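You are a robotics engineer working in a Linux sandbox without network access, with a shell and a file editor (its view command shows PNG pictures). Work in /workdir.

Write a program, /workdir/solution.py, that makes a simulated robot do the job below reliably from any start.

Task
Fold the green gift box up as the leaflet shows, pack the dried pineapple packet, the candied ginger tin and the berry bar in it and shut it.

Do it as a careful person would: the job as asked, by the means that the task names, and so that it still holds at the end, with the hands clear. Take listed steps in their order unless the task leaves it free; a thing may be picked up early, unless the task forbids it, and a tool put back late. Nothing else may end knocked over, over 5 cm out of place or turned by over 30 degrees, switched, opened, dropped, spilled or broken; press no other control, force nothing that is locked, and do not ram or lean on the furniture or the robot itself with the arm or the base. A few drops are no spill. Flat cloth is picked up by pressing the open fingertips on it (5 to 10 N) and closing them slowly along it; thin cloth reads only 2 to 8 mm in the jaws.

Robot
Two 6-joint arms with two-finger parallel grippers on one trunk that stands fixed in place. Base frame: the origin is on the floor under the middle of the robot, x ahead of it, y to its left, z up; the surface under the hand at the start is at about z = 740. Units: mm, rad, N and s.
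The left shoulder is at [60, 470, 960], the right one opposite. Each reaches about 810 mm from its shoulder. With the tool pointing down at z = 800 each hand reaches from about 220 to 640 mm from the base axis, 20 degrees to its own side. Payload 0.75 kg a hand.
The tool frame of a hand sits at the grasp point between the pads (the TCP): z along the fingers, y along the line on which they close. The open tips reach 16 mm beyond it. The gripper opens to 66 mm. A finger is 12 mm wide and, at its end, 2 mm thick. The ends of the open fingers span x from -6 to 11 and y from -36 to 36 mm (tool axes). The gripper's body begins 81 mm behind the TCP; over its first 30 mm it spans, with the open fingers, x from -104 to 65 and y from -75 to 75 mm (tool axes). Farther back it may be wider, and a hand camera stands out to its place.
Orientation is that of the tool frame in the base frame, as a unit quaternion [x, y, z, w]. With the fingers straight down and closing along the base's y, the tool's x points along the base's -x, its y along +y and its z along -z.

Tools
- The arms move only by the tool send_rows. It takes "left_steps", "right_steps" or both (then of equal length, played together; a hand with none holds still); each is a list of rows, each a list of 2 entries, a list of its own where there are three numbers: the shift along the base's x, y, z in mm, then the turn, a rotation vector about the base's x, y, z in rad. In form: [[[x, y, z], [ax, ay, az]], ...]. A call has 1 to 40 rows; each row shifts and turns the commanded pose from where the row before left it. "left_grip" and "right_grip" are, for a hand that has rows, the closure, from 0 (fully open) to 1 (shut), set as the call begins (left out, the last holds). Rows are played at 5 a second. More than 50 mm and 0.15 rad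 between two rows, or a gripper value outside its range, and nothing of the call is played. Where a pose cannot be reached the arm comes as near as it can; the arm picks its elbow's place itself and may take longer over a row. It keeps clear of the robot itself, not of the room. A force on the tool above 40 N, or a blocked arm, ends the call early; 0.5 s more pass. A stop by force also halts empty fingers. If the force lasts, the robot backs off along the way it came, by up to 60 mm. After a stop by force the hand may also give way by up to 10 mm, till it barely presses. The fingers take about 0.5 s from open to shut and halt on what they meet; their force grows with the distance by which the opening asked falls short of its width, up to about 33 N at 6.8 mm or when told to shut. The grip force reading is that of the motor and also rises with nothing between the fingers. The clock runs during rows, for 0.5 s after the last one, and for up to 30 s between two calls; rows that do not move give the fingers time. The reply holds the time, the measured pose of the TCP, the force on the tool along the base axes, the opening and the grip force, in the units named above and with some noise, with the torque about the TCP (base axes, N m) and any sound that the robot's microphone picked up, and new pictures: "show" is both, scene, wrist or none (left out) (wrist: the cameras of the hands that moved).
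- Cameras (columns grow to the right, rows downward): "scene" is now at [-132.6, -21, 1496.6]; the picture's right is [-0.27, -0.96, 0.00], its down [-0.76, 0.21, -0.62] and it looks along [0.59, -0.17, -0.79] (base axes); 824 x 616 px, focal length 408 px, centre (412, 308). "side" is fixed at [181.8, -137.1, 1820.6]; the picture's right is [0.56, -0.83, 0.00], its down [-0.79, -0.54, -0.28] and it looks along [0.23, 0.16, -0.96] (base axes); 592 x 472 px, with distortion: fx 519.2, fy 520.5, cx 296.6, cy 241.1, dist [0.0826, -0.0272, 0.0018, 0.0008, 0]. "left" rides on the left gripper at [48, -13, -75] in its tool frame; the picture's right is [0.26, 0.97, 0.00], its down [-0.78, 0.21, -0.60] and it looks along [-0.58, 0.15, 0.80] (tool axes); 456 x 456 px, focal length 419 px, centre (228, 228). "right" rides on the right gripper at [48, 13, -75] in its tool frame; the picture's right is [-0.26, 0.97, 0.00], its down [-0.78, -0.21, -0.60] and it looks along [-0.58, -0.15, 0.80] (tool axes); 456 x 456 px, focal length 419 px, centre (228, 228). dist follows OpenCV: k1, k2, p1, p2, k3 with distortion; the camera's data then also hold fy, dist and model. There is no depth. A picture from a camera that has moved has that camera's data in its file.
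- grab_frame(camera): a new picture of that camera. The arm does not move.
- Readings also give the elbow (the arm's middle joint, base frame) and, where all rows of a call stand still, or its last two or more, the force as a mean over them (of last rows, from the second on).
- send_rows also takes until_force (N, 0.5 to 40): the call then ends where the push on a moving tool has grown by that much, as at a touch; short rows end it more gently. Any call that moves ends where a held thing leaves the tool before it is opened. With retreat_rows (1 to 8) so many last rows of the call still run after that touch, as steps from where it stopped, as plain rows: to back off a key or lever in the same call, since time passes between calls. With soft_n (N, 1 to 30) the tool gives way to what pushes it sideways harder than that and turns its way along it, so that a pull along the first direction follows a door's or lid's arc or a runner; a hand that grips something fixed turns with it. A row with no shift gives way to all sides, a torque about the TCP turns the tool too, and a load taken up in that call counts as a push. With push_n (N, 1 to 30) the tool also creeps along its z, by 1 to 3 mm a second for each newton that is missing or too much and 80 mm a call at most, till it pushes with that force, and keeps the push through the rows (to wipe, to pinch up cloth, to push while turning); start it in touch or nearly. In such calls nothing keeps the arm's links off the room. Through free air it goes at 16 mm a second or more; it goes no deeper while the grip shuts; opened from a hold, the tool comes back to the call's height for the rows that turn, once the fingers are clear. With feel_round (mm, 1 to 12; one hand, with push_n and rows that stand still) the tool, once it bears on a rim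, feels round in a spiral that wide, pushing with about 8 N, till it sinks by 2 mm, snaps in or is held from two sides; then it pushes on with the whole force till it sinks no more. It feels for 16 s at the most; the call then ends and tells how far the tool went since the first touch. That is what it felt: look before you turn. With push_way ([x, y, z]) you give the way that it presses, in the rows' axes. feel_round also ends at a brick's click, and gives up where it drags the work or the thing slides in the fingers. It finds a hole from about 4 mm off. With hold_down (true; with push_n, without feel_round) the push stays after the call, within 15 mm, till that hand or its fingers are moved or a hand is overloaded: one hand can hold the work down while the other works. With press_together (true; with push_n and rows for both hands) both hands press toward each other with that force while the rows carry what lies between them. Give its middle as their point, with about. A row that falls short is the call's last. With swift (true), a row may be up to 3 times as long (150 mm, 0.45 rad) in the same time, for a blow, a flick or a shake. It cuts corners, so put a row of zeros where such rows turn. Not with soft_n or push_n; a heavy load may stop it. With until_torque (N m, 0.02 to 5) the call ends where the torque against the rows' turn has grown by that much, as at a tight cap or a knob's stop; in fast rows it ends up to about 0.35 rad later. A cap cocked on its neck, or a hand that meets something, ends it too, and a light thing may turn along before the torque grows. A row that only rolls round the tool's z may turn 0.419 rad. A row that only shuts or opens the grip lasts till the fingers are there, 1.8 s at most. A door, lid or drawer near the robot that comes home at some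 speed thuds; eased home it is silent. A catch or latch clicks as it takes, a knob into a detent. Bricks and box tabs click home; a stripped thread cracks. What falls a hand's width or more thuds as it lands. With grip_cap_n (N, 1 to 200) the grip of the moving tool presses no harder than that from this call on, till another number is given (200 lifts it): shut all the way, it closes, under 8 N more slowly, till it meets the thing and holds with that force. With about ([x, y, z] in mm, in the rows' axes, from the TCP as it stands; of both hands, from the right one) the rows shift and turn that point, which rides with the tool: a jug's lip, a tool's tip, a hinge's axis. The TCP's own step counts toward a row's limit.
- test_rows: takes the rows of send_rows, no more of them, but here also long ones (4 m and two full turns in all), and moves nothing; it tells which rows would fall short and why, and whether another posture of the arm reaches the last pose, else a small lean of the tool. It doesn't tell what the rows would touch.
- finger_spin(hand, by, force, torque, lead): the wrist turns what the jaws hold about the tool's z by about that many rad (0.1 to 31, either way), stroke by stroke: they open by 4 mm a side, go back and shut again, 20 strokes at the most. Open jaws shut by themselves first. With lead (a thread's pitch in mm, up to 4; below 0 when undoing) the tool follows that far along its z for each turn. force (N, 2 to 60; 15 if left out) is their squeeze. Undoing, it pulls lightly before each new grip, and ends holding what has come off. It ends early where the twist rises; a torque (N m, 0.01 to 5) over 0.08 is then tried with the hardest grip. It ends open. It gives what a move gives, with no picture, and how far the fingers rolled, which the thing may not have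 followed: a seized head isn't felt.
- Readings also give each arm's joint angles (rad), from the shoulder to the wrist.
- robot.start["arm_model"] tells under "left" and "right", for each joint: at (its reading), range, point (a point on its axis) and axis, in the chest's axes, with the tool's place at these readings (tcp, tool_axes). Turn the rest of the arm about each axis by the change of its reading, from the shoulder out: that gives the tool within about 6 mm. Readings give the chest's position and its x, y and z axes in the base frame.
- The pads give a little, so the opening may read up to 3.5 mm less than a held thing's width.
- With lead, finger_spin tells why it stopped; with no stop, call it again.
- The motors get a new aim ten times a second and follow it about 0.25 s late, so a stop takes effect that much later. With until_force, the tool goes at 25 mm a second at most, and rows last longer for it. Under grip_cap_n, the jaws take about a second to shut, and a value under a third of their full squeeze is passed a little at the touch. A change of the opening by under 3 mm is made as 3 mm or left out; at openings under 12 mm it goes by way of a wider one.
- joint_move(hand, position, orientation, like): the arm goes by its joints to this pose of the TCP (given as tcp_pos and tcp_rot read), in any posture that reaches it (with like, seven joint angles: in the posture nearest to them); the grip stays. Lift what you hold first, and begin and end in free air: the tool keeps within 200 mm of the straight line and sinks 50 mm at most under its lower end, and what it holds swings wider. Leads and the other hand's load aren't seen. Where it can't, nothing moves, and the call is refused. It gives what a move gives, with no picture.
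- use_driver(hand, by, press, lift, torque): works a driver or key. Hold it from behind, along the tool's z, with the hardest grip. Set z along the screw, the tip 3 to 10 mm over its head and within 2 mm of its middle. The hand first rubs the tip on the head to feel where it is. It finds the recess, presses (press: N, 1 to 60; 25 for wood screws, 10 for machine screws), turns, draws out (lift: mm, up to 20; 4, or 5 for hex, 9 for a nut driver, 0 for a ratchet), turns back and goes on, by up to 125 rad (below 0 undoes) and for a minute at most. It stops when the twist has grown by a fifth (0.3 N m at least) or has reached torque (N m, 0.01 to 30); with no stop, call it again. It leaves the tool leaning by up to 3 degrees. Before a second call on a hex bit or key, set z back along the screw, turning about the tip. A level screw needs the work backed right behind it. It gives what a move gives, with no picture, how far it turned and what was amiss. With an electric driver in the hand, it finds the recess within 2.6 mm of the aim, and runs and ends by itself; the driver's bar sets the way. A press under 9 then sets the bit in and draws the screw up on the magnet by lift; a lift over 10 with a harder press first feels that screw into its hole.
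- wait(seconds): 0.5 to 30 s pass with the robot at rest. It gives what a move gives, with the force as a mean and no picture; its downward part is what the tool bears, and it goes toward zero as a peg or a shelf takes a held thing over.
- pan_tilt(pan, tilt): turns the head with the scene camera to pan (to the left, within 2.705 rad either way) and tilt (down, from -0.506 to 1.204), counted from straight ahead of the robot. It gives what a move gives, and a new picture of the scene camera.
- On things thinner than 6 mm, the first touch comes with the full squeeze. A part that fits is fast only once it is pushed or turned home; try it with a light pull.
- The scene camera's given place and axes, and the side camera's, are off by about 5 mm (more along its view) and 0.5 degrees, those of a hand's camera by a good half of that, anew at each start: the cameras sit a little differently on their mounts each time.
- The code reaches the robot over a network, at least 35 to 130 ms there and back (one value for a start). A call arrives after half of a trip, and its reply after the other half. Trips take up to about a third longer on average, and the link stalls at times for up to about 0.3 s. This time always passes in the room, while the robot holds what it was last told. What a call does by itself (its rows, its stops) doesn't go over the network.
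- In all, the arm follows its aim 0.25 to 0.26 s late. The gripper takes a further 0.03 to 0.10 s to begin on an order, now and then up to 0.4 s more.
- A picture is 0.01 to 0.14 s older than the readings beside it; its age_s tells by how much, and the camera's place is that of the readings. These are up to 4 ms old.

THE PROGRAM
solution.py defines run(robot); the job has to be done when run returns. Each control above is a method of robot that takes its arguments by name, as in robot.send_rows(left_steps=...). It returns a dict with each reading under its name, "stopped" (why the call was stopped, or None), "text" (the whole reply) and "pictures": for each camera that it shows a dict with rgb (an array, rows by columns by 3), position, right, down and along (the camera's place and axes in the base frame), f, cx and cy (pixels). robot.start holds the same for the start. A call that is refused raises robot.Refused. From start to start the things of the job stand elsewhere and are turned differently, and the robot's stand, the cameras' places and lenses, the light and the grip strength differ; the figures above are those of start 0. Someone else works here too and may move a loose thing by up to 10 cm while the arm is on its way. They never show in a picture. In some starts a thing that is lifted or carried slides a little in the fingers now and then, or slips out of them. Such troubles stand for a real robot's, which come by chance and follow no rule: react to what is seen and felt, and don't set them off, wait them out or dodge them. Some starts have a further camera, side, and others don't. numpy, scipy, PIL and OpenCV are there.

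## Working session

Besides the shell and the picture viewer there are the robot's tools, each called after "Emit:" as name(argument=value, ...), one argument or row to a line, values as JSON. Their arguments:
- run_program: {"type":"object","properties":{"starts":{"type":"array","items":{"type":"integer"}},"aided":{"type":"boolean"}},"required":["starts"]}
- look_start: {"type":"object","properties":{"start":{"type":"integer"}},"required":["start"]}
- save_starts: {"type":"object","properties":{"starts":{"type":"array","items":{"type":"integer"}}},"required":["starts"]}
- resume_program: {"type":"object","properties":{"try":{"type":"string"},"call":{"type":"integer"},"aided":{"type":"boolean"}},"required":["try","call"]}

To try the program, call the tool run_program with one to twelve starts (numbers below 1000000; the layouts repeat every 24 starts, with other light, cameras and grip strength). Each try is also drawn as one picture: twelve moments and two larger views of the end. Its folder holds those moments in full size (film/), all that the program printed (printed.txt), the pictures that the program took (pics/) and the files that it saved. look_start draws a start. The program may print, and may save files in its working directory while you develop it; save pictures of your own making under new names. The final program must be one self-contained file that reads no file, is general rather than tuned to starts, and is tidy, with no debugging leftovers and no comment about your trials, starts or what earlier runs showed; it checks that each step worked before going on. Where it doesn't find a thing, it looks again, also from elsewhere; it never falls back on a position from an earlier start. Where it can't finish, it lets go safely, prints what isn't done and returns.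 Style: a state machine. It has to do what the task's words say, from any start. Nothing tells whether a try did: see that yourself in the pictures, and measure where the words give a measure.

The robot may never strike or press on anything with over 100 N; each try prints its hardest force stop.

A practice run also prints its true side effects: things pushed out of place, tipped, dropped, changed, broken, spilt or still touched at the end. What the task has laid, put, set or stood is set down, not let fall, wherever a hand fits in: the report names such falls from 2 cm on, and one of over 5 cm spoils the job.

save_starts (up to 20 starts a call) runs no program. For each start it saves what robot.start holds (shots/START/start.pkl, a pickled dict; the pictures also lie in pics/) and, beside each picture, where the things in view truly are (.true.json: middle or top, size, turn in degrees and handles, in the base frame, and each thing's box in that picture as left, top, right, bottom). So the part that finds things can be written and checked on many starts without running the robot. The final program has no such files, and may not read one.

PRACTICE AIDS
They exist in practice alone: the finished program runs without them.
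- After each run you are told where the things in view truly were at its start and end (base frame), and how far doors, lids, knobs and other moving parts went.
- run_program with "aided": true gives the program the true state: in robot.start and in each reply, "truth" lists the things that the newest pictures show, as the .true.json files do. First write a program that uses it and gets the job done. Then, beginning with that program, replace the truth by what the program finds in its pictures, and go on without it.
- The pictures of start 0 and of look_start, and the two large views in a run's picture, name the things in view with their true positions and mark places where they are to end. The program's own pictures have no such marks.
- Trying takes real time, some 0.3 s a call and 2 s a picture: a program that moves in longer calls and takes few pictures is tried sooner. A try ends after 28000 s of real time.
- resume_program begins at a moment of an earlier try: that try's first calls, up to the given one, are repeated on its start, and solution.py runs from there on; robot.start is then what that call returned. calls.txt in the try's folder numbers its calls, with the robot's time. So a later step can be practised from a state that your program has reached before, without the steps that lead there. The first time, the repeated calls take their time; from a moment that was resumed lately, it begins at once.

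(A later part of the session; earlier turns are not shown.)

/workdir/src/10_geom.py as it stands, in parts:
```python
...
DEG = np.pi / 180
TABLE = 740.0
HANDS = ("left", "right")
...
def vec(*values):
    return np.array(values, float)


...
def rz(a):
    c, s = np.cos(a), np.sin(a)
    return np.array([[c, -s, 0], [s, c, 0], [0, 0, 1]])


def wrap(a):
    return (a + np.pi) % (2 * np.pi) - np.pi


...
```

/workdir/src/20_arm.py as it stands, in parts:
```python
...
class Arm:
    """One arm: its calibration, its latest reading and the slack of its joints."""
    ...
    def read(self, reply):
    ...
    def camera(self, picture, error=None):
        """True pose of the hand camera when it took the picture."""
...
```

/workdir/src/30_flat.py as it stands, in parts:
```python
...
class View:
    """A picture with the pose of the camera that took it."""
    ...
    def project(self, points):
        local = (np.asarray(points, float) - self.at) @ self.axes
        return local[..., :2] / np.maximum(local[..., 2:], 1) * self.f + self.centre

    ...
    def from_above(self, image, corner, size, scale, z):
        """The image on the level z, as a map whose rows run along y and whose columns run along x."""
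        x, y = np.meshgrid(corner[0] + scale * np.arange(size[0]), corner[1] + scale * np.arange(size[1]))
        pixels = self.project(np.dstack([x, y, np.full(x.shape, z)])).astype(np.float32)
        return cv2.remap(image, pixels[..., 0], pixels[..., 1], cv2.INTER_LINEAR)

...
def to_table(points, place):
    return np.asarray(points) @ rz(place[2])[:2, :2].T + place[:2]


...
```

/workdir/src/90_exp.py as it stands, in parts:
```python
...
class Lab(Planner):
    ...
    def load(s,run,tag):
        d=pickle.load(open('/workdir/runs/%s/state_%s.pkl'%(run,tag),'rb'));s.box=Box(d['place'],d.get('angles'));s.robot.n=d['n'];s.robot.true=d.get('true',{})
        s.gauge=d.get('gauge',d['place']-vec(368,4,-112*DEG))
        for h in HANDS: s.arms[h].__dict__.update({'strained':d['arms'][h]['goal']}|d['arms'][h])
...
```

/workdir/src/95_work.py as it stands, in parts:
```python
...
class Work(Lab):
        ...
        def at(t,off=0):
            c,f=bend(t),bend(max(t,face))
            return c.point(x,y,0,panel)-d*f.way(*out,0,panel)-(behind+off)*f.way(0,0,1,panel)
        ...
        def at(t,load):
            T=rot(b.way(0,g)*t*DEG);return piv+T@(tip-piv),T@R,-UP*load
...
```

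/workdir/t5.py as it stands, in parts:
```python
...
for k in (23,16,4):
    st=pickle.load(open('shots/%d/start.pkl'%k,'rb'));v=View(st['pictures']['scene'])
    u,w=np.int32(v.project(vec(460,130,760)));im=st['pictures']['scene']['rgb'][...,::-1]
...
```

```bash
cd /workdir; for k in 0 7 22; do cut -c1-190 runs/071_start$k/out.txt; done; grep -h FAIL runs/071*/out.txt | cut -c1-200
```

```text
place [ 402.4  -173.62    2.97] ~401,-179,741/171/0
calib left 8 0.21 1.0 0.2 [-0.08 -0.36  0.07 -0.1  -0.94 -0.42  0.04  0.95 -0.15  0.01  0.86 -0.15 -0.09  0.39  0.1   0.5  -0.11]
cands 119 True tip change [0.13 2.17 0.97]
calib right 8 0.24 1.0 0.3 [ 0.12  0.14 -0.19 -0.48  0.86  1.64  0.31  0.93 -0.45  0.07 -0.07  0.24 -0.12 -0.43  0.18 -0.11  0.4 ]
cands 213 True tip change [ 3.79  2.91 -0.81]
KEEP cal call 30
drag down r [ 0.  45.   1.5] is [ 0.  45.4  1.2] F [-1. -1. 11.] n 34 ~401,-179,741/171/0
drag miss [-0.12  4.31  0.06] of [ 50.13 132.94   0.  ] 99.66 F [-5.4 -7.6 11.9] ~461,-17,741/-166/0
place [464.75 -12.29] -166.31 gauge [ 2.36 -1.66  0.01]
drag down r [-0.  45.   1.5] is [ 1.1 45.5  1.1] F [ 1.  0. 12.] n 46 ~461,-16,741/-166/0
drag miss [-0.62  4.36  0.01] of [-30.41 -28.99   0.  ] 76.31 F [ 4.3  4.1 11. ] ~447,-29,741/-161/0
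place [451.43 -23.96] -161.71 gauge [ 2.04 -1.34 -0.  ]
drag down r [-0.  45.   1.5] is [ 0.7 45.5  1. ] F [ 3.  2. 13.] n 58 ~448,-28,741/-161/0
drag miss [-0.03  8.82  0.14] of [-20.56 -18.31   0.  ] 71.71 F [ 5.7  7.2 13.1] ~438,-38,741/-159/0
place [443.74 -30.58] -159.3 gauge [ 2.35 -0.96  0.01]
KEEP B call 63
FAIL Failed('the left hand does not reach [ 539. -155.  765.]') [('exp', 1213), ('hold', 905), ('reach', 784)]
place [ 423.77 -108.63   -2.  ] ~427,-108,741/-114/0
calib left 7 0.25 1.0 0.16 [ 0.33  0.12 -0.08 -0.92 -0.58  0.28 -0.14  0.64  0.18 -0.98  0.23  1.7  -0.61 -1.37 -0.23  0.43 -0.21]
cands 113 True tip change [-4.68 -1.15  1.66]
calib right 8 0.33 0.99 0.43 [-1.01  0.41  0.46  1.18  0.44 -1.06 -0.23 -0.08  0.71  1.04 -1.21  0.08  0.67  0.04 -0.05 -0.49  0.04]
cands 180 True tip change [-0.28 -7.15  0.22]
KEEP cal call 30
drag down r [-0.  45.   1.5] is [ 0.3 45.   0.8] F [ 2. -1. 14.] n 37 ~427,-107,741/-114/0
drag miss [-10.31  12.32   1.  ] of [-19.75  42.22   0.  ] 24.45 F [-2.7 -7.5 13. ] ~401,-53,741/-106/0
place [398.29 -54.12] -106.87 gauge [ 0.52 -0.48 -0.01]
drag down r [ 0.  45.   1.5] is [ 1.  44.6  1.4] F [-1.  1. 14.] n 49 ~401,-53,741/-106/0
drag miss [ 1.09  3.48 -0.3 ] of [  3.65 -17.82   0.  ] 16.87 F [ 1.2  7.  12.8] ~403,-70,741/-105/0
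place [401.83 -69.14] -105.69 gauge [ 1.06 -0.51 -0.  ]
drag down r [-0.  45.   1.5] is [ 1.4 43.9  1.1] F [ 3. -2. 12.] n 59 ~404,-68,741/-105/0
drag miss [ 0.79  2.94 -0.35] of [-0.15 -3.69  0.  ] 15.69 F [ 0.6  3.  11.4] ~407,-67,741/-104/0
place [406.22 -66.68] -104.56 gauge [ 0.45 -0.05 -0.  ]
KEEP B call 64
FAIL Failed('the left hand does not reach [563. -61. 765.]') [('exp', 1213), ('hold', 905), ('reach', 784)]
place [ 468.6  -229.21   -3.11] ~460,-219,741/-178/0
calib left 8 0.19 1.0 0.2 [-0.01 -0.04  0.   -0.25  0.56 -1.13  1.78 -0.71 -0.63 -0.08  0.02  0.45 -0.51 -0.55 -0.26  0.07 -0.1 ]
cands 122 True tip change [11.52 -6.17 -0.34]
calib right 8 0.32 0.99 0.27 [-0.2  -0.37 -0.04  0.06 -0.86 -1.6   0.26 -1.03 -0.91  0.21  0.69  0.74 -0.03 -0.71  0.43  0.25  0.23]
cands 194 True tip change [ 7.49 -6.11  1.6 ]
KEEP cal call 30
drag down r [ 0.  45.   1.5] is [ 0.7 45.4  1.5] F [-0.  0. 14.] n 35 ~461,-218,741/-178/0
drag miss [-8.54 10.87  1.2 ] of [-24.72 189.16   0.  ] 88.36 F [-3.  -8.2 12.6] ~424,0,741/-147/0
place [432.07  -6.94] -147.66 gauge [-0.53  3.28 -0.  ]
drag down r [-0.  45.   1.5] is [ 2.1 44.5  2. ] F [ 6.  1. 16.] n 47 ~425,1,741/-147/0
drag miss [2.43 5.31 1.35] of [-11.14 -40.05   0.  ] 57.66 F [ 4.1  7.8 13.4] ~406,-57,741/-140/0
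place [414.86 -63.29] -140.58 gauge [-1.74  2.92 -0.  ]
drag down r [ 0.  45.   1.5] is [ 1.4 44.7  1.6] F [ 5.  0. 14.] n 59 ~408,-55,741/-140/0
drag miss [-1.59 -0.13  0.61] of [ 1.57 13.05  0.  ] 50.58 F [-5.2 -6.4 12. ] ~427,-30,741/-137/0
place [434.19 -37.41] -137.14 gauge [-1.41  2.8   0.  ]
KEEP B call 64
FAIL Failed('the left hand does not reach [ 569. -117.  765.]') [('exp', 1213), ('hold', 905), ('reach', 784)]
FAIL Failed('the left hand does not reach [ 539. -155.  765.]') [('exp', 1213), ('hold', 905), ('reach', 784)]
FAIL Failed('the left hand does not reach [567. -87. 765.]') [('exp', 1213), ('hold', 905), ('reach', 784)]
FAIL Failed('the right hand does not reach [ 586. -160.  766.]') [('exp', 1214), ('scoop34', 1185), ('reach', 784)]
FAIL Failed('the left hand does not reach [ 569. -117.  765.]') [('exp', 1213), ('hold', 905), ('reach', 784)]
FAIL Failed('the left hand does not reach [ 481. -200.  765.]') [('exp', 1213), ('hold', 905), ('reach', 784)]
FAIL Failed('the left hand does not reach [563. -61. 765.]') [('exp', 1213), ('hold', 905), ('reach', 784)]
```

```bash
cd /workdir; cat > lib.py <<'E'
import glob,pickle,sys
exec(''.join(open(f).read() for f in sorted(glob.glob('/workdir/src/[0-4]*.py'))))
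def arms_of(d):
    st=pickle.load(open('/workdir/shots/12/start.pkl','rb'));A={h:Arm(h,st) for h in HANDS}
    for h in HANDS: A[h].__dict__.update(d['arms'][h])
    return A
def views_of(d):
    A=arms_of(d);return [View(x['pic'],A[x['cam']].camera(x['pic']) if x['cam'] in HANDS else None) for x in d['shots']]
def tile(ims,cols,out='v/a.png',sc=1):
    ims=[cv2.resize(np.uint8(i),None,fx=sc,fy=sc,interpolation=cv2.INTER_AREA if sc<1 else cv2.INTER_CUBIC) for i in ims]
    H=max(i.shape[0] for i in ims);W=max(i.shape[1] for i in ims);ims=[cv2.copyMakeBorder(i,0,H-i.shape[0],0,W-i.shape[1],0) for i in ims]
    while len(ims)%cols: ims.append(np.zeros_like(ims[0]))
    cv2.imwrite('/workdir/'+out,np.vstack([np.hstack(ims[i:i+cols]) for i in range(0,len(ims),cols)])[...,::-1])
E
python3 - <<'E'
exec(open('/workdir/lib.py').read())
ims=[]
for k in (1,19,22):
    d=pickle.load(open(f'runs/071_start{k}/survey.pkl','rb'));print([x['tag'] for x in d['shots']].count('view'))
    ims+=[x['pic']['rgb'] for x in d['shots'] if x['tag']=='view'][:4]
tile(ims,4,sc=.9)
E
```

```text
5
5
5
```

View /workdir/v/a.png

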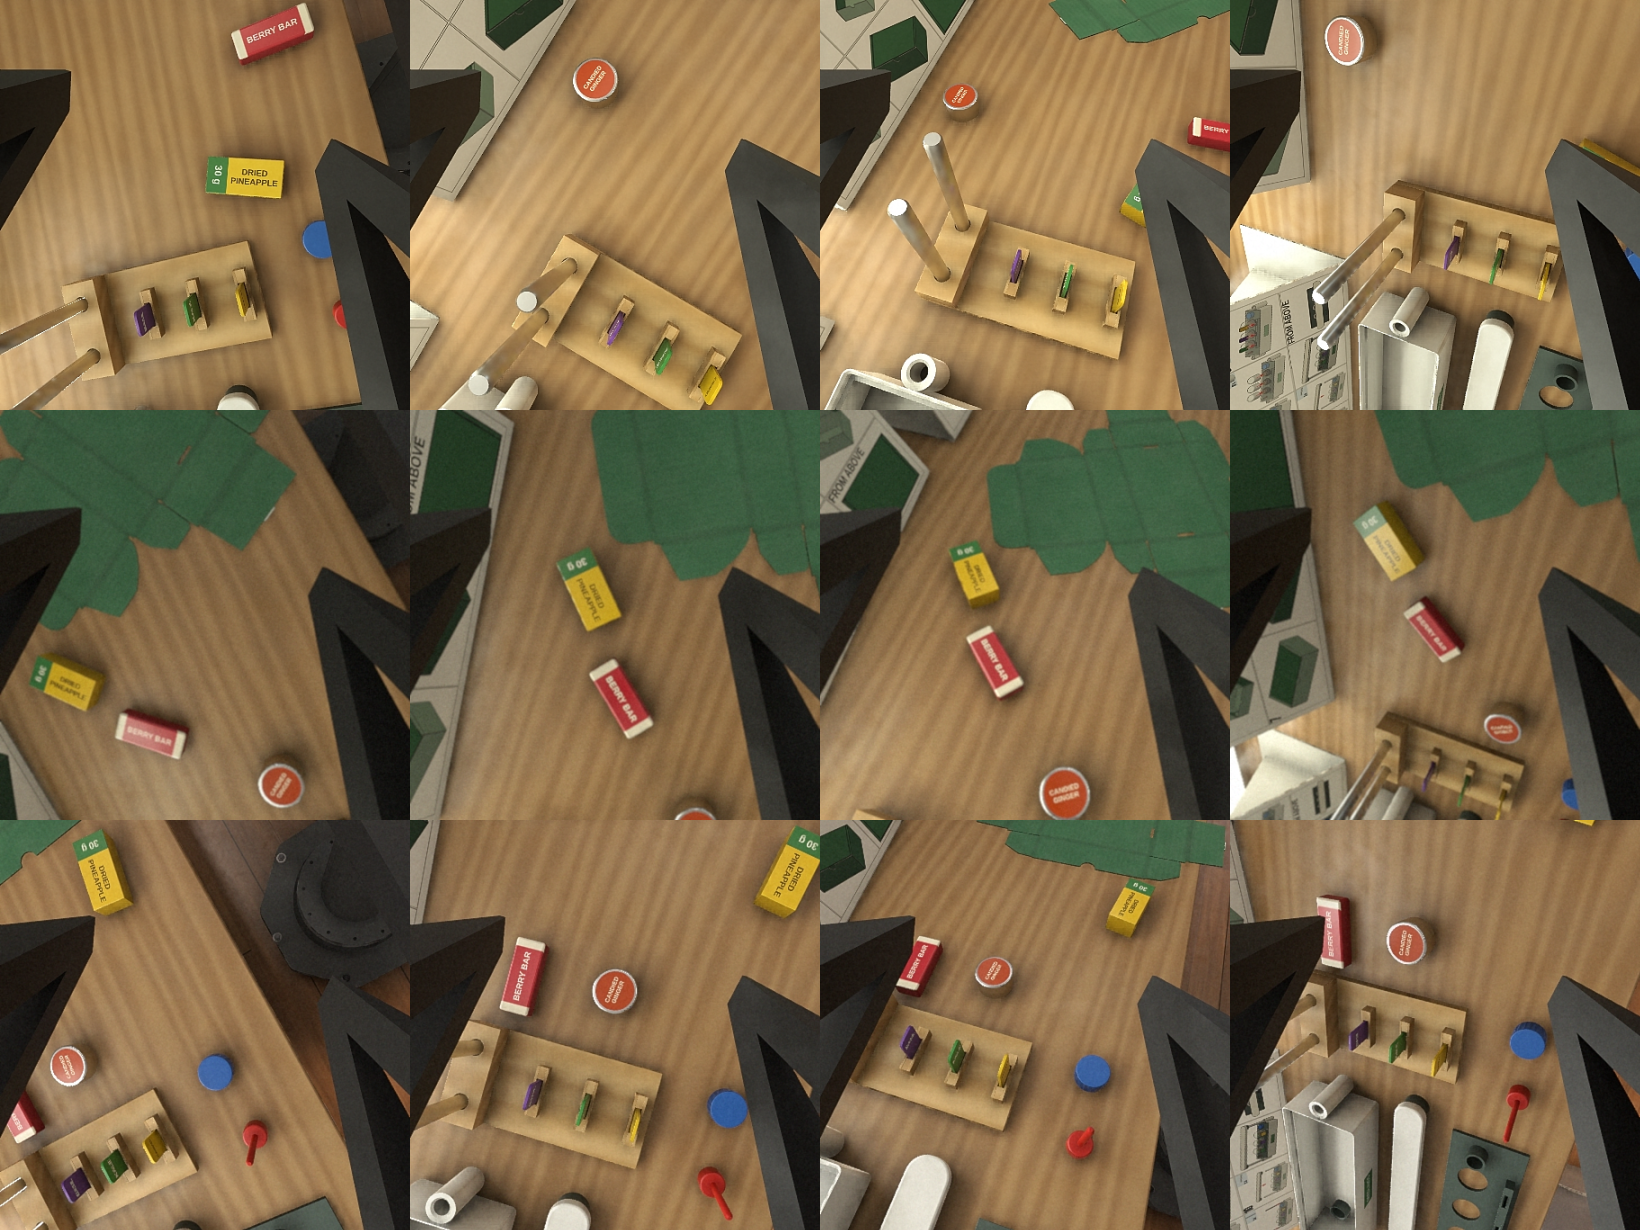

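Emit:
save_starts(
  starts=[124,225,326,427,528,629,730,831,932,1033,1134,1235,1336,1437,1538,1639,1740,1841,1942,2043],
)

```text
shots/124: start.pkl, pics/000_scene.true.json, pics/000_right.true.json, pics/000_left.true.json, pics/000_side.true.json
shots/225: start.pkl, pics/000_scene.true.json, pics/000_right.true.json, pics/000_left.true.json, pics/000_side.true.json
shots/326: start.pkl, pics/000_scene.true.json, pics/000_right.true.json, pics/000_left.true.json, pics/000_side.true.json
shots/427: start.pkl, pics/000_scene.true.json, pics/000_right.true.json, pics/000_left.true.json, pics/000_side.true.json
shots/528: start.pkl, pics/000_scene.true.json, pics/000_right.true.json, pics/000_left.true.json, pics/000_side.true.json
shots/629: start.pkl, pics/000_scene.true.json, pics/000_right.true.json, pics/000_left.true.json, pics/000_side.true.json
shots/730: start.pkl, pics/000_scene.true.json, pics/000_right.true.json, pics/000_left.true.json, pics/000_side.true.json
shots/831: start.pkl, pics/000_scene.true.json, pics/000_right.true.json, pics/000_left.true.json, pics/000_side.true.json
shots/932: start.pkl, pics/000_scene.true.json, pics/000_right.true.json, pics/000_left.true.json, pics/000_side.true.json
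shots/1033: start.pkl, pics/000_scene.true.json, pics/000_right.true.json, pics/000_left.true.json, pics/000_side.true.json
shots/1134: start.pkl, pics/000_scene.true.json, pics/000_right.true.json, pics/000_left.true.json, pics/000_side.true.json
shots/1235: start.pkl, pics/000_scene.true.json, pics/000_right.true.json, pics/000_left.true.json, pics/000_side.true.json
shots/1336: start.pkl, pics/000_scene.true.json, pics/000_right.true.json, pics/000_left.true.json, pics/000_side.true.json
shots/1437: start.pkl, pics/000_scene.true.json, pics/000_right.true.json, pics/000_left.true.json, pics/000_side.true.json
shots/1538: start.pkl, pics/000_scene.true.json, pics/000_right.true.json, pics/000_left.true.json, pics/000_side.true.json
shots/1639: start.pkl, pics/000_scene.true.json, pics/000_right.true.json, pics/000_left.true.json, pics/000_side.true.json
shots/1740: start.pkl, pics/000_scene.true.json, pics/000_right.true.json, pics/000_left.true.json, pics/000_side.true.json
shots/1841: start.pkl, pics/000_scene.true.json, pics/000_right.true.json, pics/000_left.true.json, pics/000_side.true.json
shots/1942: start.pkl, pics/000_scene.true.json, pics/000_right.true.json, pics/000_left.true.json, pics/000_side.true.json
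shots/2043: start.pkl, pics/000_scene.true.json, pics/000_right.true.json, pics/000_left.true.json, pics/000_side.true.json
```

```bash
cd /workdir; python3 - <<'E'
exec(open('/workdir/lib.py').read())
import os
ims=[]
for k in sorted(int(x) for x in os.listdir('shots')):
    if k<24 and k%6: continue
    st=pickle.load(open(f'shots/{k}/start.pkl','rb'));v=View(st['pictures']['scene'])
    im=v.from_above(st['pictures']['scene']['rgb'],(150,-650),(160,310),4,TABLE).transpose(1,0,2)[::-1,::-1].copy();cv2.putText(im,str(k),(3,155),0,.5,(255,255,0));ims.append(im)
tile(ims,4,sc=1.2)
E
```

```text
(no output)
```

View /workdir/v/a.png

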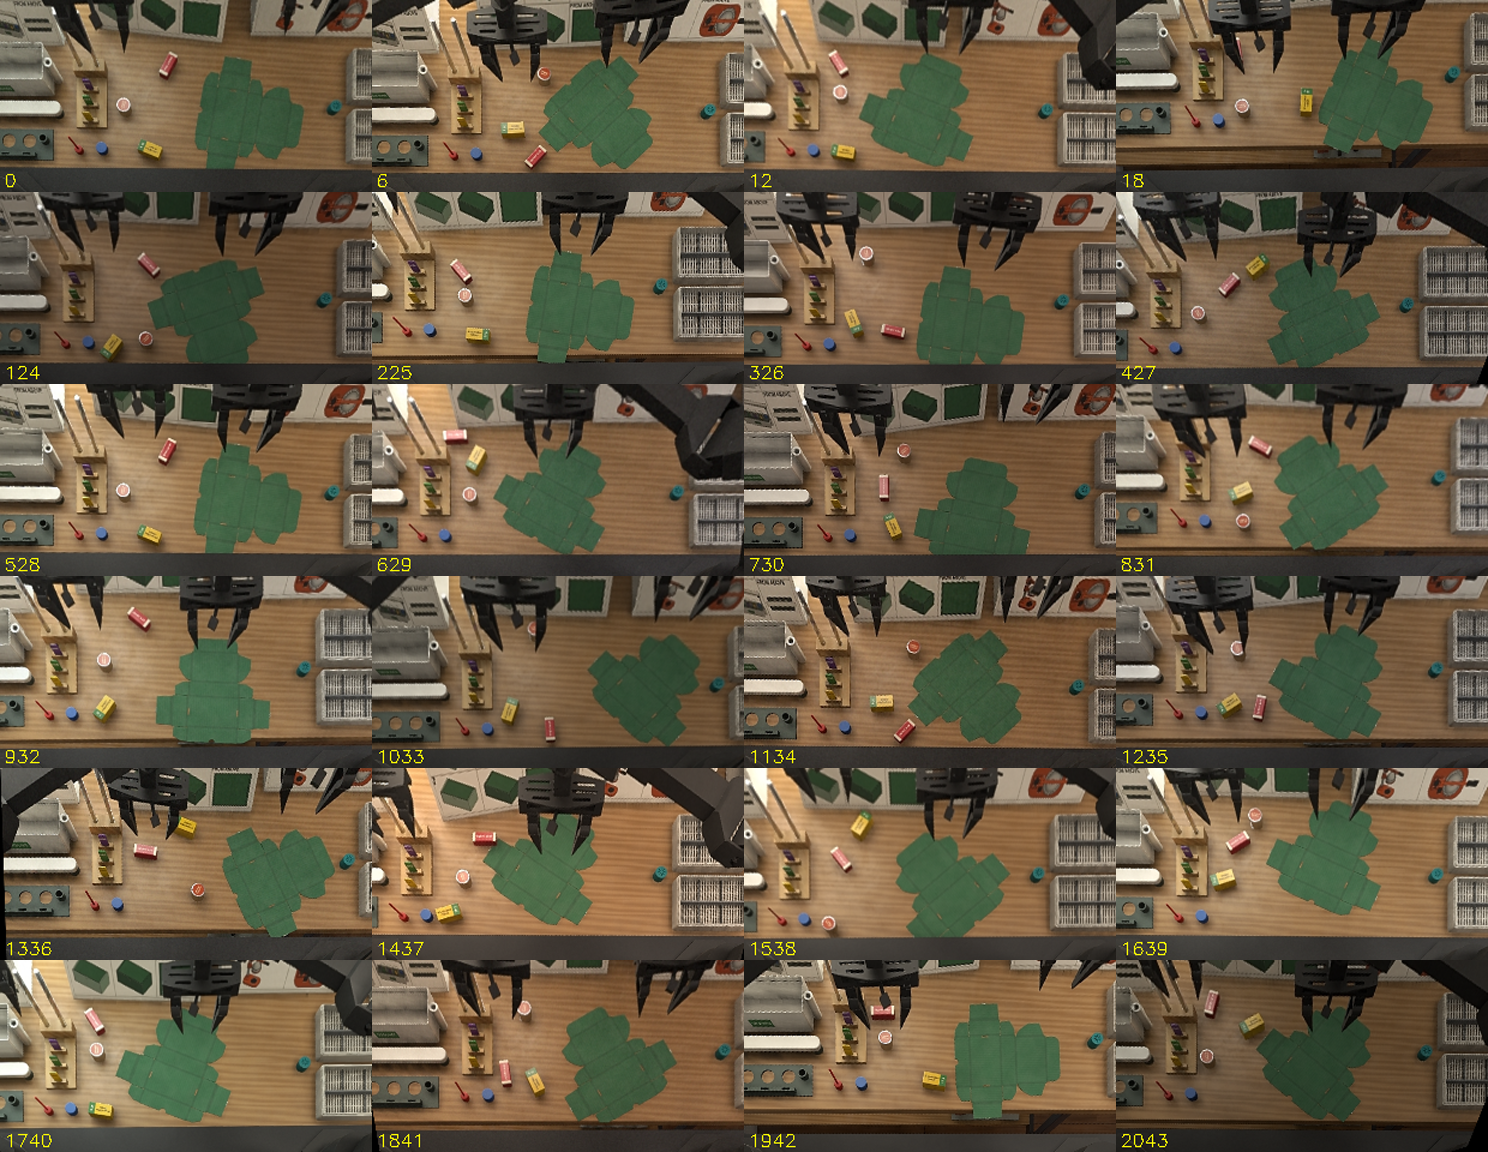

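```bash
cd /workdir; python3 - <<'E'
import json,glob
T={}
for f in glob.glob('shots/*/pics/*.true.json'):
    if not f.startswith('shots/4/') and not f.startswith('shots/124/'): continue
    for t in json.load(open(f))['things']:
        if 'size' in t and 'centre' in t: T[(t['name'],tuple(t['centre']))]=t
for k,t in T.items(): print(k,t['size'],t['yaw'],t['foot_top_z'])
E
cat > src/32_things.py <<'E'


# ---------------------------------------------------------------- the goods and the bench

def rectangle(width, low, high):
    return np.array([(width / 2, low), (width / 2, high), (-width / 2, high), (-width / 2, low)])


def circle(diameter):
    return diameter / 2 * np.array([rz(a)[:2, 0] for a in np.arange(24) * np.pi / 12])


# Width, length and height of each of the goods, and the coloured patches of its top, the outline first.
GOODS = {
    "pineapple packet": ((36, 74, 26), [(rectangle(36, -37, 37), (205, 170, 40)), (rectangle(36, 17, 37), (65, 135, 75))]),
    "ginger tin": ((44, 44, 26), [(circle(44), (215, 200, 185)), (circle(38), (215, 95, 55))]),
    "berry bar": ((30, 76, 20), [(rectangle(30, -38, 38), (220, 205, 175)), (rectangle(30, -29, 29), (190, 65, 70))])}


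def hues(rgb):
    """Colour features that light of another strength or cast only shifts."""
    level = np.log(np.float32(rgb) + 20)
    return np.stack([level[..., 0] - level[..., 1], level[..., 1] - level[..., 2], 0.7 * level[..., 1]], -1)


def match_good(view, name, middle, radius, scale, yaws, base=TABLE):
    """Best score and place (x, y, yaw) of one of the goods, lying flat within the radius of the middle."""
    (_, _, height), patches = GOODS[name]
    half, reach = int(48 / scale), int((radius + 48) / scale)
    top = view.from_above(view.image, middle - reach * scale, (2 * reach + 1,) * 2, scale, base + height)
    ground = np.median(top[top[..., 1] > 0], axis=0) if top.any() else np.zeros(3)
    top[top[..., 1] == 0] = ground
    features, best = hues(top), (0.0, np.r_[middle, 0])
    foot = (view.at[:2] - middle) * height / (view.at[2] - base)
    for yaw in yaws if len(patches[0][0]) == 4 else [0.0]:
        drawing = np.full((4 * half + 2, 4 * half + 2, 3), ground, np.uint8)
        for depth, shade in ((1, 0.6), (2 / 3, 0.6), (1 / 3, 0.6), (0, 1)) if len(patches[0][0]) == 4 else ((0, 1),):
            for shape, colour in patches:
                corners = to_table(shape, np.r_[foot * depth, yaw]) * 2 / scale + 2 * half + 0.5
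                cv2.fillPoly(drawing, [np.int32(np.round(corners * 16))],
                             (np.array(colour) * shade * (ground[1] / 125) ** 0.7).tolist(), cv2.LINE_AA, 4)
        drawing = cv2.GaussianBlur(cv2.resize(drawing, (2 * half + 1,) * 2, interpolation=cv2.INTER_AREA), (0, 0), 1)
        _, score, _, where = cv2.minMaxLoc(cv2.matchTemplate(features, hues(drawing), cv2.TM_CCOEFF_NORMED))
        if score > best[0]:
            best = score, np.r_[middle + (np.array(where) + half - reach) * scale, yaw]
    return best


def find_good(view, name, middle, radius, base=TABLE):
    """Search for one of the goods, first coarsely, then finely. Gives the score and the place."""
    _, place = match_good(view, name, np.array(middle[:2], float), radius, 3.0, np.arange(0, 360, 15) * DEG, base)
    _, place = match_good(view, name, place[:2], 20, 2.0, np.arange(0, 360, 10) * DEG, base)
    return match_good(view, name, place[:2], 5, 0.8, place[2] + np.arange(-9, 10, 1.5) * DEG, base)
E
cat > t6.py <<'E'
exec(open('/workdir/lib.py').read())
NAMES={'pineapple packet':'dried pineapple packet','ginger tin':'candied ginger tin','berry bar':'berry bar'}
for k in (0,1,4,7,19,22):
    d=pickle.load(open(f'runs/071_start{k}/survey.pkl','rb'));V=views_of(d);T=d['shots'][-1]['true']
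    for n,tn in NAMES.items():
        t=np.r_[np.array(T[tn]['centre'][:2])+d['gauge'][:2],T[tn]['yaw']*DEG];out=[]
        for x,v in zip(d['shots'],V):
            if x['tag']=='second': sc,p=find_good(v,n,(450,50),300)
            elif x['tag']=='view' and abs(v.project(np.r_[t[:2],760])-228).max()<150: sc,p=find_good(v,n,t+(30,-40,0),110)
            else: continue
            out.append('%.2f(%.0f,%.0f,%.0f)'%(sc,*(p-t)[:2],wrap(2*(p[2]-t[2]))/2/DEG*(n!='ginger tin')))
        print(k,n[:5],' '.join(out))
E
time python3 t6.py
```

```text
('green gift box', (433.0, -92.0, 741.0)) [171.0, 102.0, 2.0] 109.0 [740.0, 742.0]
('dried pineapple packet', (260.0, 214.0, 753.0)) [36.0, 74.0, 26.0] -127.0 [740.0, 766.0]
('candied ginger tin', (285.0, 102.0, 753.0)) [44.0, 44.0, 26.0] -44.0 [740.0, 766.0]
('berry bar', (529.0, 95.0, 750.0)) [30.0, 76.0, 20.0] 135.0 [740.0, 760.0]
('lamp post', (531.0, 298.0, 835.0)) [14.0, 14.0, 170.0] -90.0 [750.0, 920.0]
('chard marker', (365.0, 325.0, 775.0)) [24.0, 3.0, 46.0] -90.0 [752.0, 798.0]
('kale marker', (415.0, 325.0, 775.0)) [24.0, 3.0, 46.0] -90.0 [752.0, 798.0]
('basil marker', (465.0, 325.0, 775.0)) [24.0, 3.0, 46.0] -90.0 [752.0, 798.0]
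('lamp post', (531.0, 352.0, 835.0)) [14.0, 14.0, 170.0] -90.0 [750.0, 920.0]
('filler cap', (280.0, 290.0, 749.0)) [36.0, 36.0, 18.0] -90.0 [740.0, 758.0]
('parts holder', (450.0, 325.0, 758.0)) [100.0, 200.0, 36.0] -90.0 [740.0, 776.0]
('level float', (275.0, 365.0, 781.0)) [25.0, 25.0, 82.0] -90.0 [740.0, 822.0]
0 pinea 0.79(3,0,-2) 0.90(1,1,1)
0 ginge 0.48(-142,142,0) 0.63(1,0,0) 0.57(2,1,0) 0.72(2,1,0) 0.63(2,0,0)
0 berry 0.75(3,-3,-2) 0.79(1,-0,-2) 0.74(2,1,0)
1 pinea 0.78(-3,1,2) 0.90(-4,0,1) 0.45(33,21,73)
1 ginge 0.52(-340,230,-0) 0.76(-4,2,-0) 0.74(-4,2,-0)
1 berry 0.78(-2,1,2)
4 pinea 0.72(1,2,-3)
4 ginge 0.49(-18,258,0) 0.75(1,1,0)
4 berry 0.52(-255,270,-2) 0.85(1,0,-0) 0.82(1,0,-2) 0.58(1,-0,-1)
7 pinea 0.56(1,-0,-7) 0.83(4,1,-1) 0.77(4,2,2) 0.86(3,1,0) 0.81(5,2,-2)
7 ginge 0.49(-151,-144,-0) 0.68(2,-2,-0) 0.63(1,-1,-0) 0.36(-85,36,-0)
7 berry 0.63(1,-3,-3) 0.55(0,-2,-5) 0.81(2,-0,0) 0.74(1,-1,0) 0.74(2,-1,4) 0.79(2,-0,0)
19 pinea 0.77(-0,-3,8) 0.92(1,0,0) 0.89(0,0,0) 0.54(-1,-1,3) 0.89(0,1,0)
19 ginge 0.46(-25,-476,-0) 0.56(1,-1,-0) 0.52(1,0,-0)
19 berry 0.58(-1,-3,-6) 0.61(-2,-2,-1) 0.81(0,-0,0) 0.75(-1,-0,-2) 0.75(-1,-2,3) 0.74(0,-0,0)
22 pinea 0.79(-2,1,4) 0.86(1,2,1)
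22 ginge 0.52(3,-319,-0) 0.32(66,26,-0) 0.78(1,-0,-0) 0.69(2,-0,-0) 0.61(2,0,-0) 0.73(2,1,-0)
22 berry 0.62(0,5,1) 0.59(-1,-1,-1) 0.46(1,-1,-1) 0.40(0,-1,2)
real	0m8.918s
user	0m8.879s
sys	0m0.806s
```

```bash
cd /workdir; cat > t7.py <<'E'
exec(open('/workdir/lib.py').read())
NAMES={'pineapple packet':'dried pineapple packet','ginger tin':'candied ginger tin','berry bar':'berry bar'}
ims=[]
for n in ('ginger tin','berry bar'):
  tn=NAMES[n]
  for k in (0,1,4,7,19,22):
    d=pickle.load(open(f'runs/071_start{k}/survey.pkl','rb'));V=views_of(d);T=d['shots'][-1]['true']
    t=np.r_[np.array(T[tn]['centre'][:2])+d['gauge'][:2],T[tn]['yaw']*DEG];row=[]
    for x,v in zip(d['shots'],V):
        if x['tag']=='second' or x['tag']=='view' and abs(v.project(np.r_[t[:2],760])-228).max()<200:
            row.append(v.from_above(x['pic']['rgb'],t[:2]-50,(100,100),1,TABLE+GOODS[n][0][2]))
    ims+=(row+[row[0]*0]*4)[:4]
tile(ims,12,sc=1.2)
E
python3 t7.py
```

```text
(no output)
```

View /workdir/v/a.png

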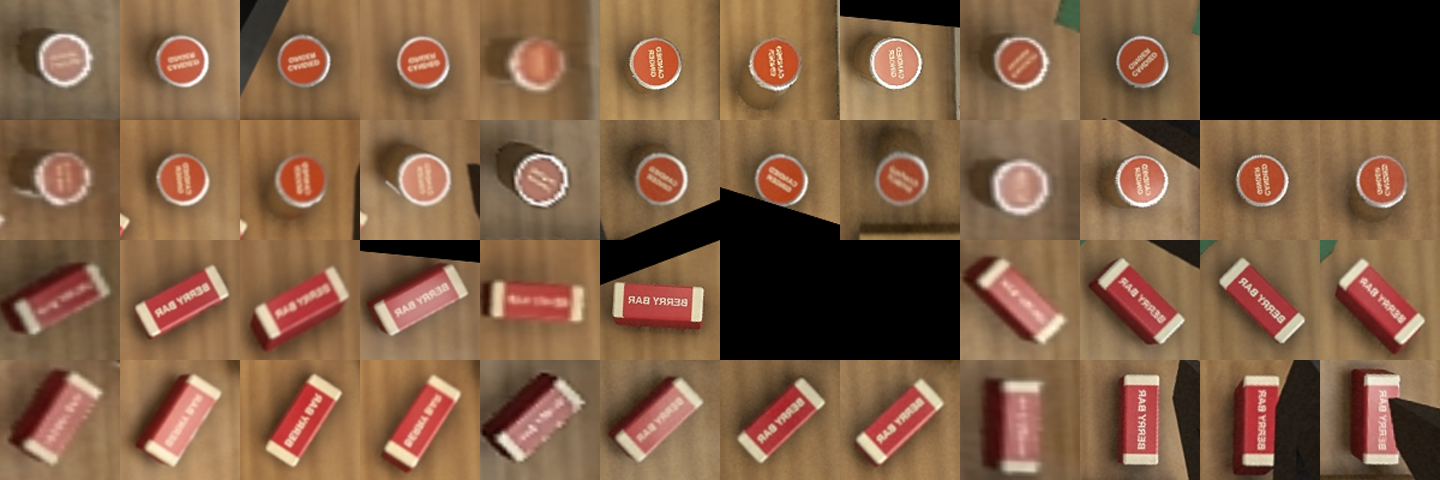

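```bash
cd /workdir; cat > src/32_things.py <<'E'


# ---------------------------------------------------------------- the goods and the bench

def rectangle(width, low, high):
    return np.array([(width / 2, low), (width / 2, high), (-width / 2, high), (-width / 2, low)])


def circle(diameter):
    return diameter / 2 * np.array([rz(a)[:2, 0] for a in np.arange(24) * np.pi / 12])


PACKET, TIN, BAR = "pineapple packet", "ginger tin", "berry bar"
SIZE = {PACKET: vec(36, 74, 26), TIN: vec(44, 44, 26), BAR: vec(30, 76, 20)}
SHAPE = {PACKET: rectangle(36, -37, 37), TIN: circle(44), BAR: rectangle(30, -38, 38)}
SIDE_COLOUR = {PACKET: (130, 100, 15), TIN: (110, 78, 48), BAR: (120, 28, 28)}
TOP_PATCHES = {
    PACKET: [(SHAPE[PACKET], (205, 170, 35)), (rectangle(36, 17, 37), (60, 130, 70))],
    TIN: [(SHAPE[TIN], (200, 190, 180)), (circle(38), (200, 70, 35)), (circle(22), (205, 110, 75))],
    BAR: [(SHAPE[BAR], (215, 200, 170)), (rectangle(28, -30, 30), (175, 40, 50)), (rectangle(8, -26, 26), (195, 115, 110))]}


def hues(rgb):
    """Colour features that light of another strength or cast only shifts."""
    level = np.log(np.float32(rgb) + 20)
    return np.stack([level[..., 0] - level[..., 1], level[..., 1] - level[..., 2], 0.7 * level[..., 1]], -1)


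def draw_good(name, yaw, foot, ground, glare, scale, half):
    """One of the goods as a map of its top's level shows it; foot is where its bottom then seems to be."""
    drawing = np.full((4 * half + 2, 4 * half + 2, 3), ground, np.uint8)
    layers = [(SHAPE[name], vec(*SIDE_COLOUR[name]), foot * depth) for depth in (1, 0.66, 0.33)]
    layers += [(shape, colour + glare * (235 - vec(*colour)), (0, 0)) for shape, colour in TOP_PATCHES[name]]
    for shape, colour, shift in layers:
        corners = to_table(shape, np.r_[shift, yaw]) * 2 / scale + 2 * half + 0.5
        cv2.fillPoly(drawing, [np.int32(np.round(corners * 16))],
                     (colour * (ground.max() / 160) ** 0.7).tolist(), cv2.LINE_AA, 4)
    return cv2.GaussianBlur(cv2.resize(drawing, (2 * half + 1,) * 2, interpolation=cv2.INTER_AREA), (0, 0), 0.8)


def match_good(view, name, middle, radius, scale, yaws, base):
    """Best score and place (x, y, yaw) of one of the goods, lying flat within the radius of the middle."""
    height = SIZE[name][2]
    half, reach = int((SIZE[name][1] / 2 + 10) / scale), int((radius + SIZE[name][1] / 2 + 10) / scale)
    top = view.from_above(view.image, middle - reach * scale, (2 * reach + 1,) * 2, scale, base + height)
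    seen = (top.max(2) > 60) | (np.ptp(top, axis=2) > 20)
    best = 0.0, np.r_[middle, 0]
    if seen.mean() < 0.05:
        return best
    ground = np.median(top[seen], axis=0)
    top[~seen] = ground
    noise = np.random.default_rng(0).normal(0, 0.04, top.shape).astype(np.float32)
    features, foot = hues(top) + noise, (view.at[:2] - middle) * height / (view.at[2] - base)
    for yaw in [0.0] if name == TIN else yaws:
        for glare in (0, 0.35):
            drawing = hues(draw_good(name, yaw, foot, ground, glare, scale, half))
            _, score, _, where = cv2.minMaxLoc(cv2.matchTemplate(features, drawing, cv2.TM_CCOEFF_NORMED))
            if score > best[0]:
                best = score, np.r_[middle + (np.array(where) + half - reach) * scale, yaw]
    return best


def find_good(view, name, middle, radius, base=TABLE):
    """Search for one of the goods, first coarsely, then finely. Gives the score and the place."""
    _, place = match_good(view, name, np.array(middle[:2], float), radius, 2.5, np.arange(0, 360, 15) * DEG, base)
    _, place = match_good(view, name, place[:2], 20, 2.0, np.arange(0, 360, 10) * DEG, base)
    return match_good(view, name, place[:2], 5, 0.8, place[2] + np.arange(-9, 10, 1.5) * DEG, base)
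E
cat > t6.py <<'E'
exec(open('/workdir/lib.py').read())
NAMES={'pineapple packet':'dried pineapple packet','ginger tin':'candied ginger tin','berry bar':'berry bar'}
for k in (0,1,4,7,19,22):
    d=pickle.load(open(f'runs/071_start{k}/survey.pkl','rb'));V=views_of(d);T=d['shots'][-1]['true']
    for n,tn in NAMES.items():
        t=np.r_[np.array(T[tn]['centre'][:2])+d['gauge'][:2],T[tn]['yaw']*DEG];out=[];bad=[]
        for x,v in zip(d['shots'],V):
            if x['tag'] in('second','view'): sc,p=find_good(v,n,(450,100),280)
            else: continue
            if np.linalg.norm((p-t)[:2])<15: out.append('%.2f(%.0f,%.0f,%.0f)'%(sc,*(p-t)[:2],wrap(2*(p[2]-t[2]))/2/DEG*(n!='ginger tin')))
            else: bad.append(round(sc,2));out.append('-')
        print(k,n[:5],' '.join(out),'wrong',max(bad+[0]))
E
time python3 t6.py
```

```text
0 pinea 0.81(3,-0,-1) 0.90(1,1,1) - - - - wrong 0.34
0 ginge 0.71(2,-1,0) 0.72(1,0,0) 0.79(2,1,0) 0.77(2,1,0) 0.79(1,0,0) - wrong 0.25
0 berry 0.75(2,-2,2) 0.56(0,-1,-1) 0.82(2,-1,-1) 0.86(1,0,-1) 0.75(2,0,1) 0.74(2,-0,-1) wrong 0
1 pinea 0.78(-4,1,1) 0.88(-4,0,1) - - - - wrong 0.44
1 ginge 0.57(-4,3,-0) - 0.80(-4,2,-0) 0.81(-4,2,-0) 0.79(-4,2,-0) 0.42(-3,3,-0) wrong 0.27
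1 berry 0.77(-3,0,1) 0.81(-2,0,2) - 0.67(-3,-1,2) - - wrong 0.38
4 pinea 0.78(1,1,0) - - - - - wrong 0.35
4 ginge 0.70(-0,1,0) 0.80(1,1,0) - - - - wrong 0.39
4 berry 0.81(2,-2,-2) 0.85(2,-1,-1) 0.85(2,-0,-1) 0.84(2,-1,1) 0.74(2,-1,-1) 0.84(2,-1,0) wrong 0
7 pinea 0.80(4,-1,2) 0.85(4,2,-1) 0.81(4,2,0) 0.88(4,1,0) 0.84(5,2,-1) - wrong 0.32
7 ginge 0.64(1,-2,-0) - 0.73(2,-2,-0) 0.77(2,-2,-0) 0.79(3,-1,-0) 0.79(2,-0,-0) wrong 0.13
7 berry 0.81(3,-1,0) 0.78(3,0,0) 0.84(2,-1,0) 0.80(1,-0,0) 0.78(5,1,0) 0.82(2,0,0) wrong 0
19 pinea 0.82(0,-1,3) 0.89(-0,-1,0) 0.90(0,-0,0) 0.89(-0,-0,0) 0.84(0,0,0) 0.89(-0,-0,0) wrong 0
19 ginge 0.77(-0,-1,-0) 0.77(-0,-1,-0) - 0.80(1,-0,-0) 0.74(1,-1,-0) 0.74(1,-0,-0) wrong 0.31
19 berry 0.82(0,0,0) 0.77(0,0,0) 0.82(-0,-0,0) 0.80(-1,-1,0) 0.77(0,0,0) 0.80(-1,-0,0) wrong 0
22 pinea 0.83(-2,2,1) 0.88(1,1,-0) 0.86(0,1,-0) 0.87(2,3,1) - - wrong 0.38
22 ginge 0.65(-2,5,-0) 0.78(1,-0,-0) 0.81(1,-0,-0) 0.76(2,-0,-0) 0.76(2,0,-0) 0.79(2,0,-0) wrong 0
22 berry 0.81(2,5,1) 0.64(2,-1,-1) 0.73(1,-0,1) 0.80(1,-0,1) 0.75(3,-1,-1) 0.83(1,-0,1) wrong 0
real	1m10.732s
user	1m10.870s
sys	0m2.192s
```

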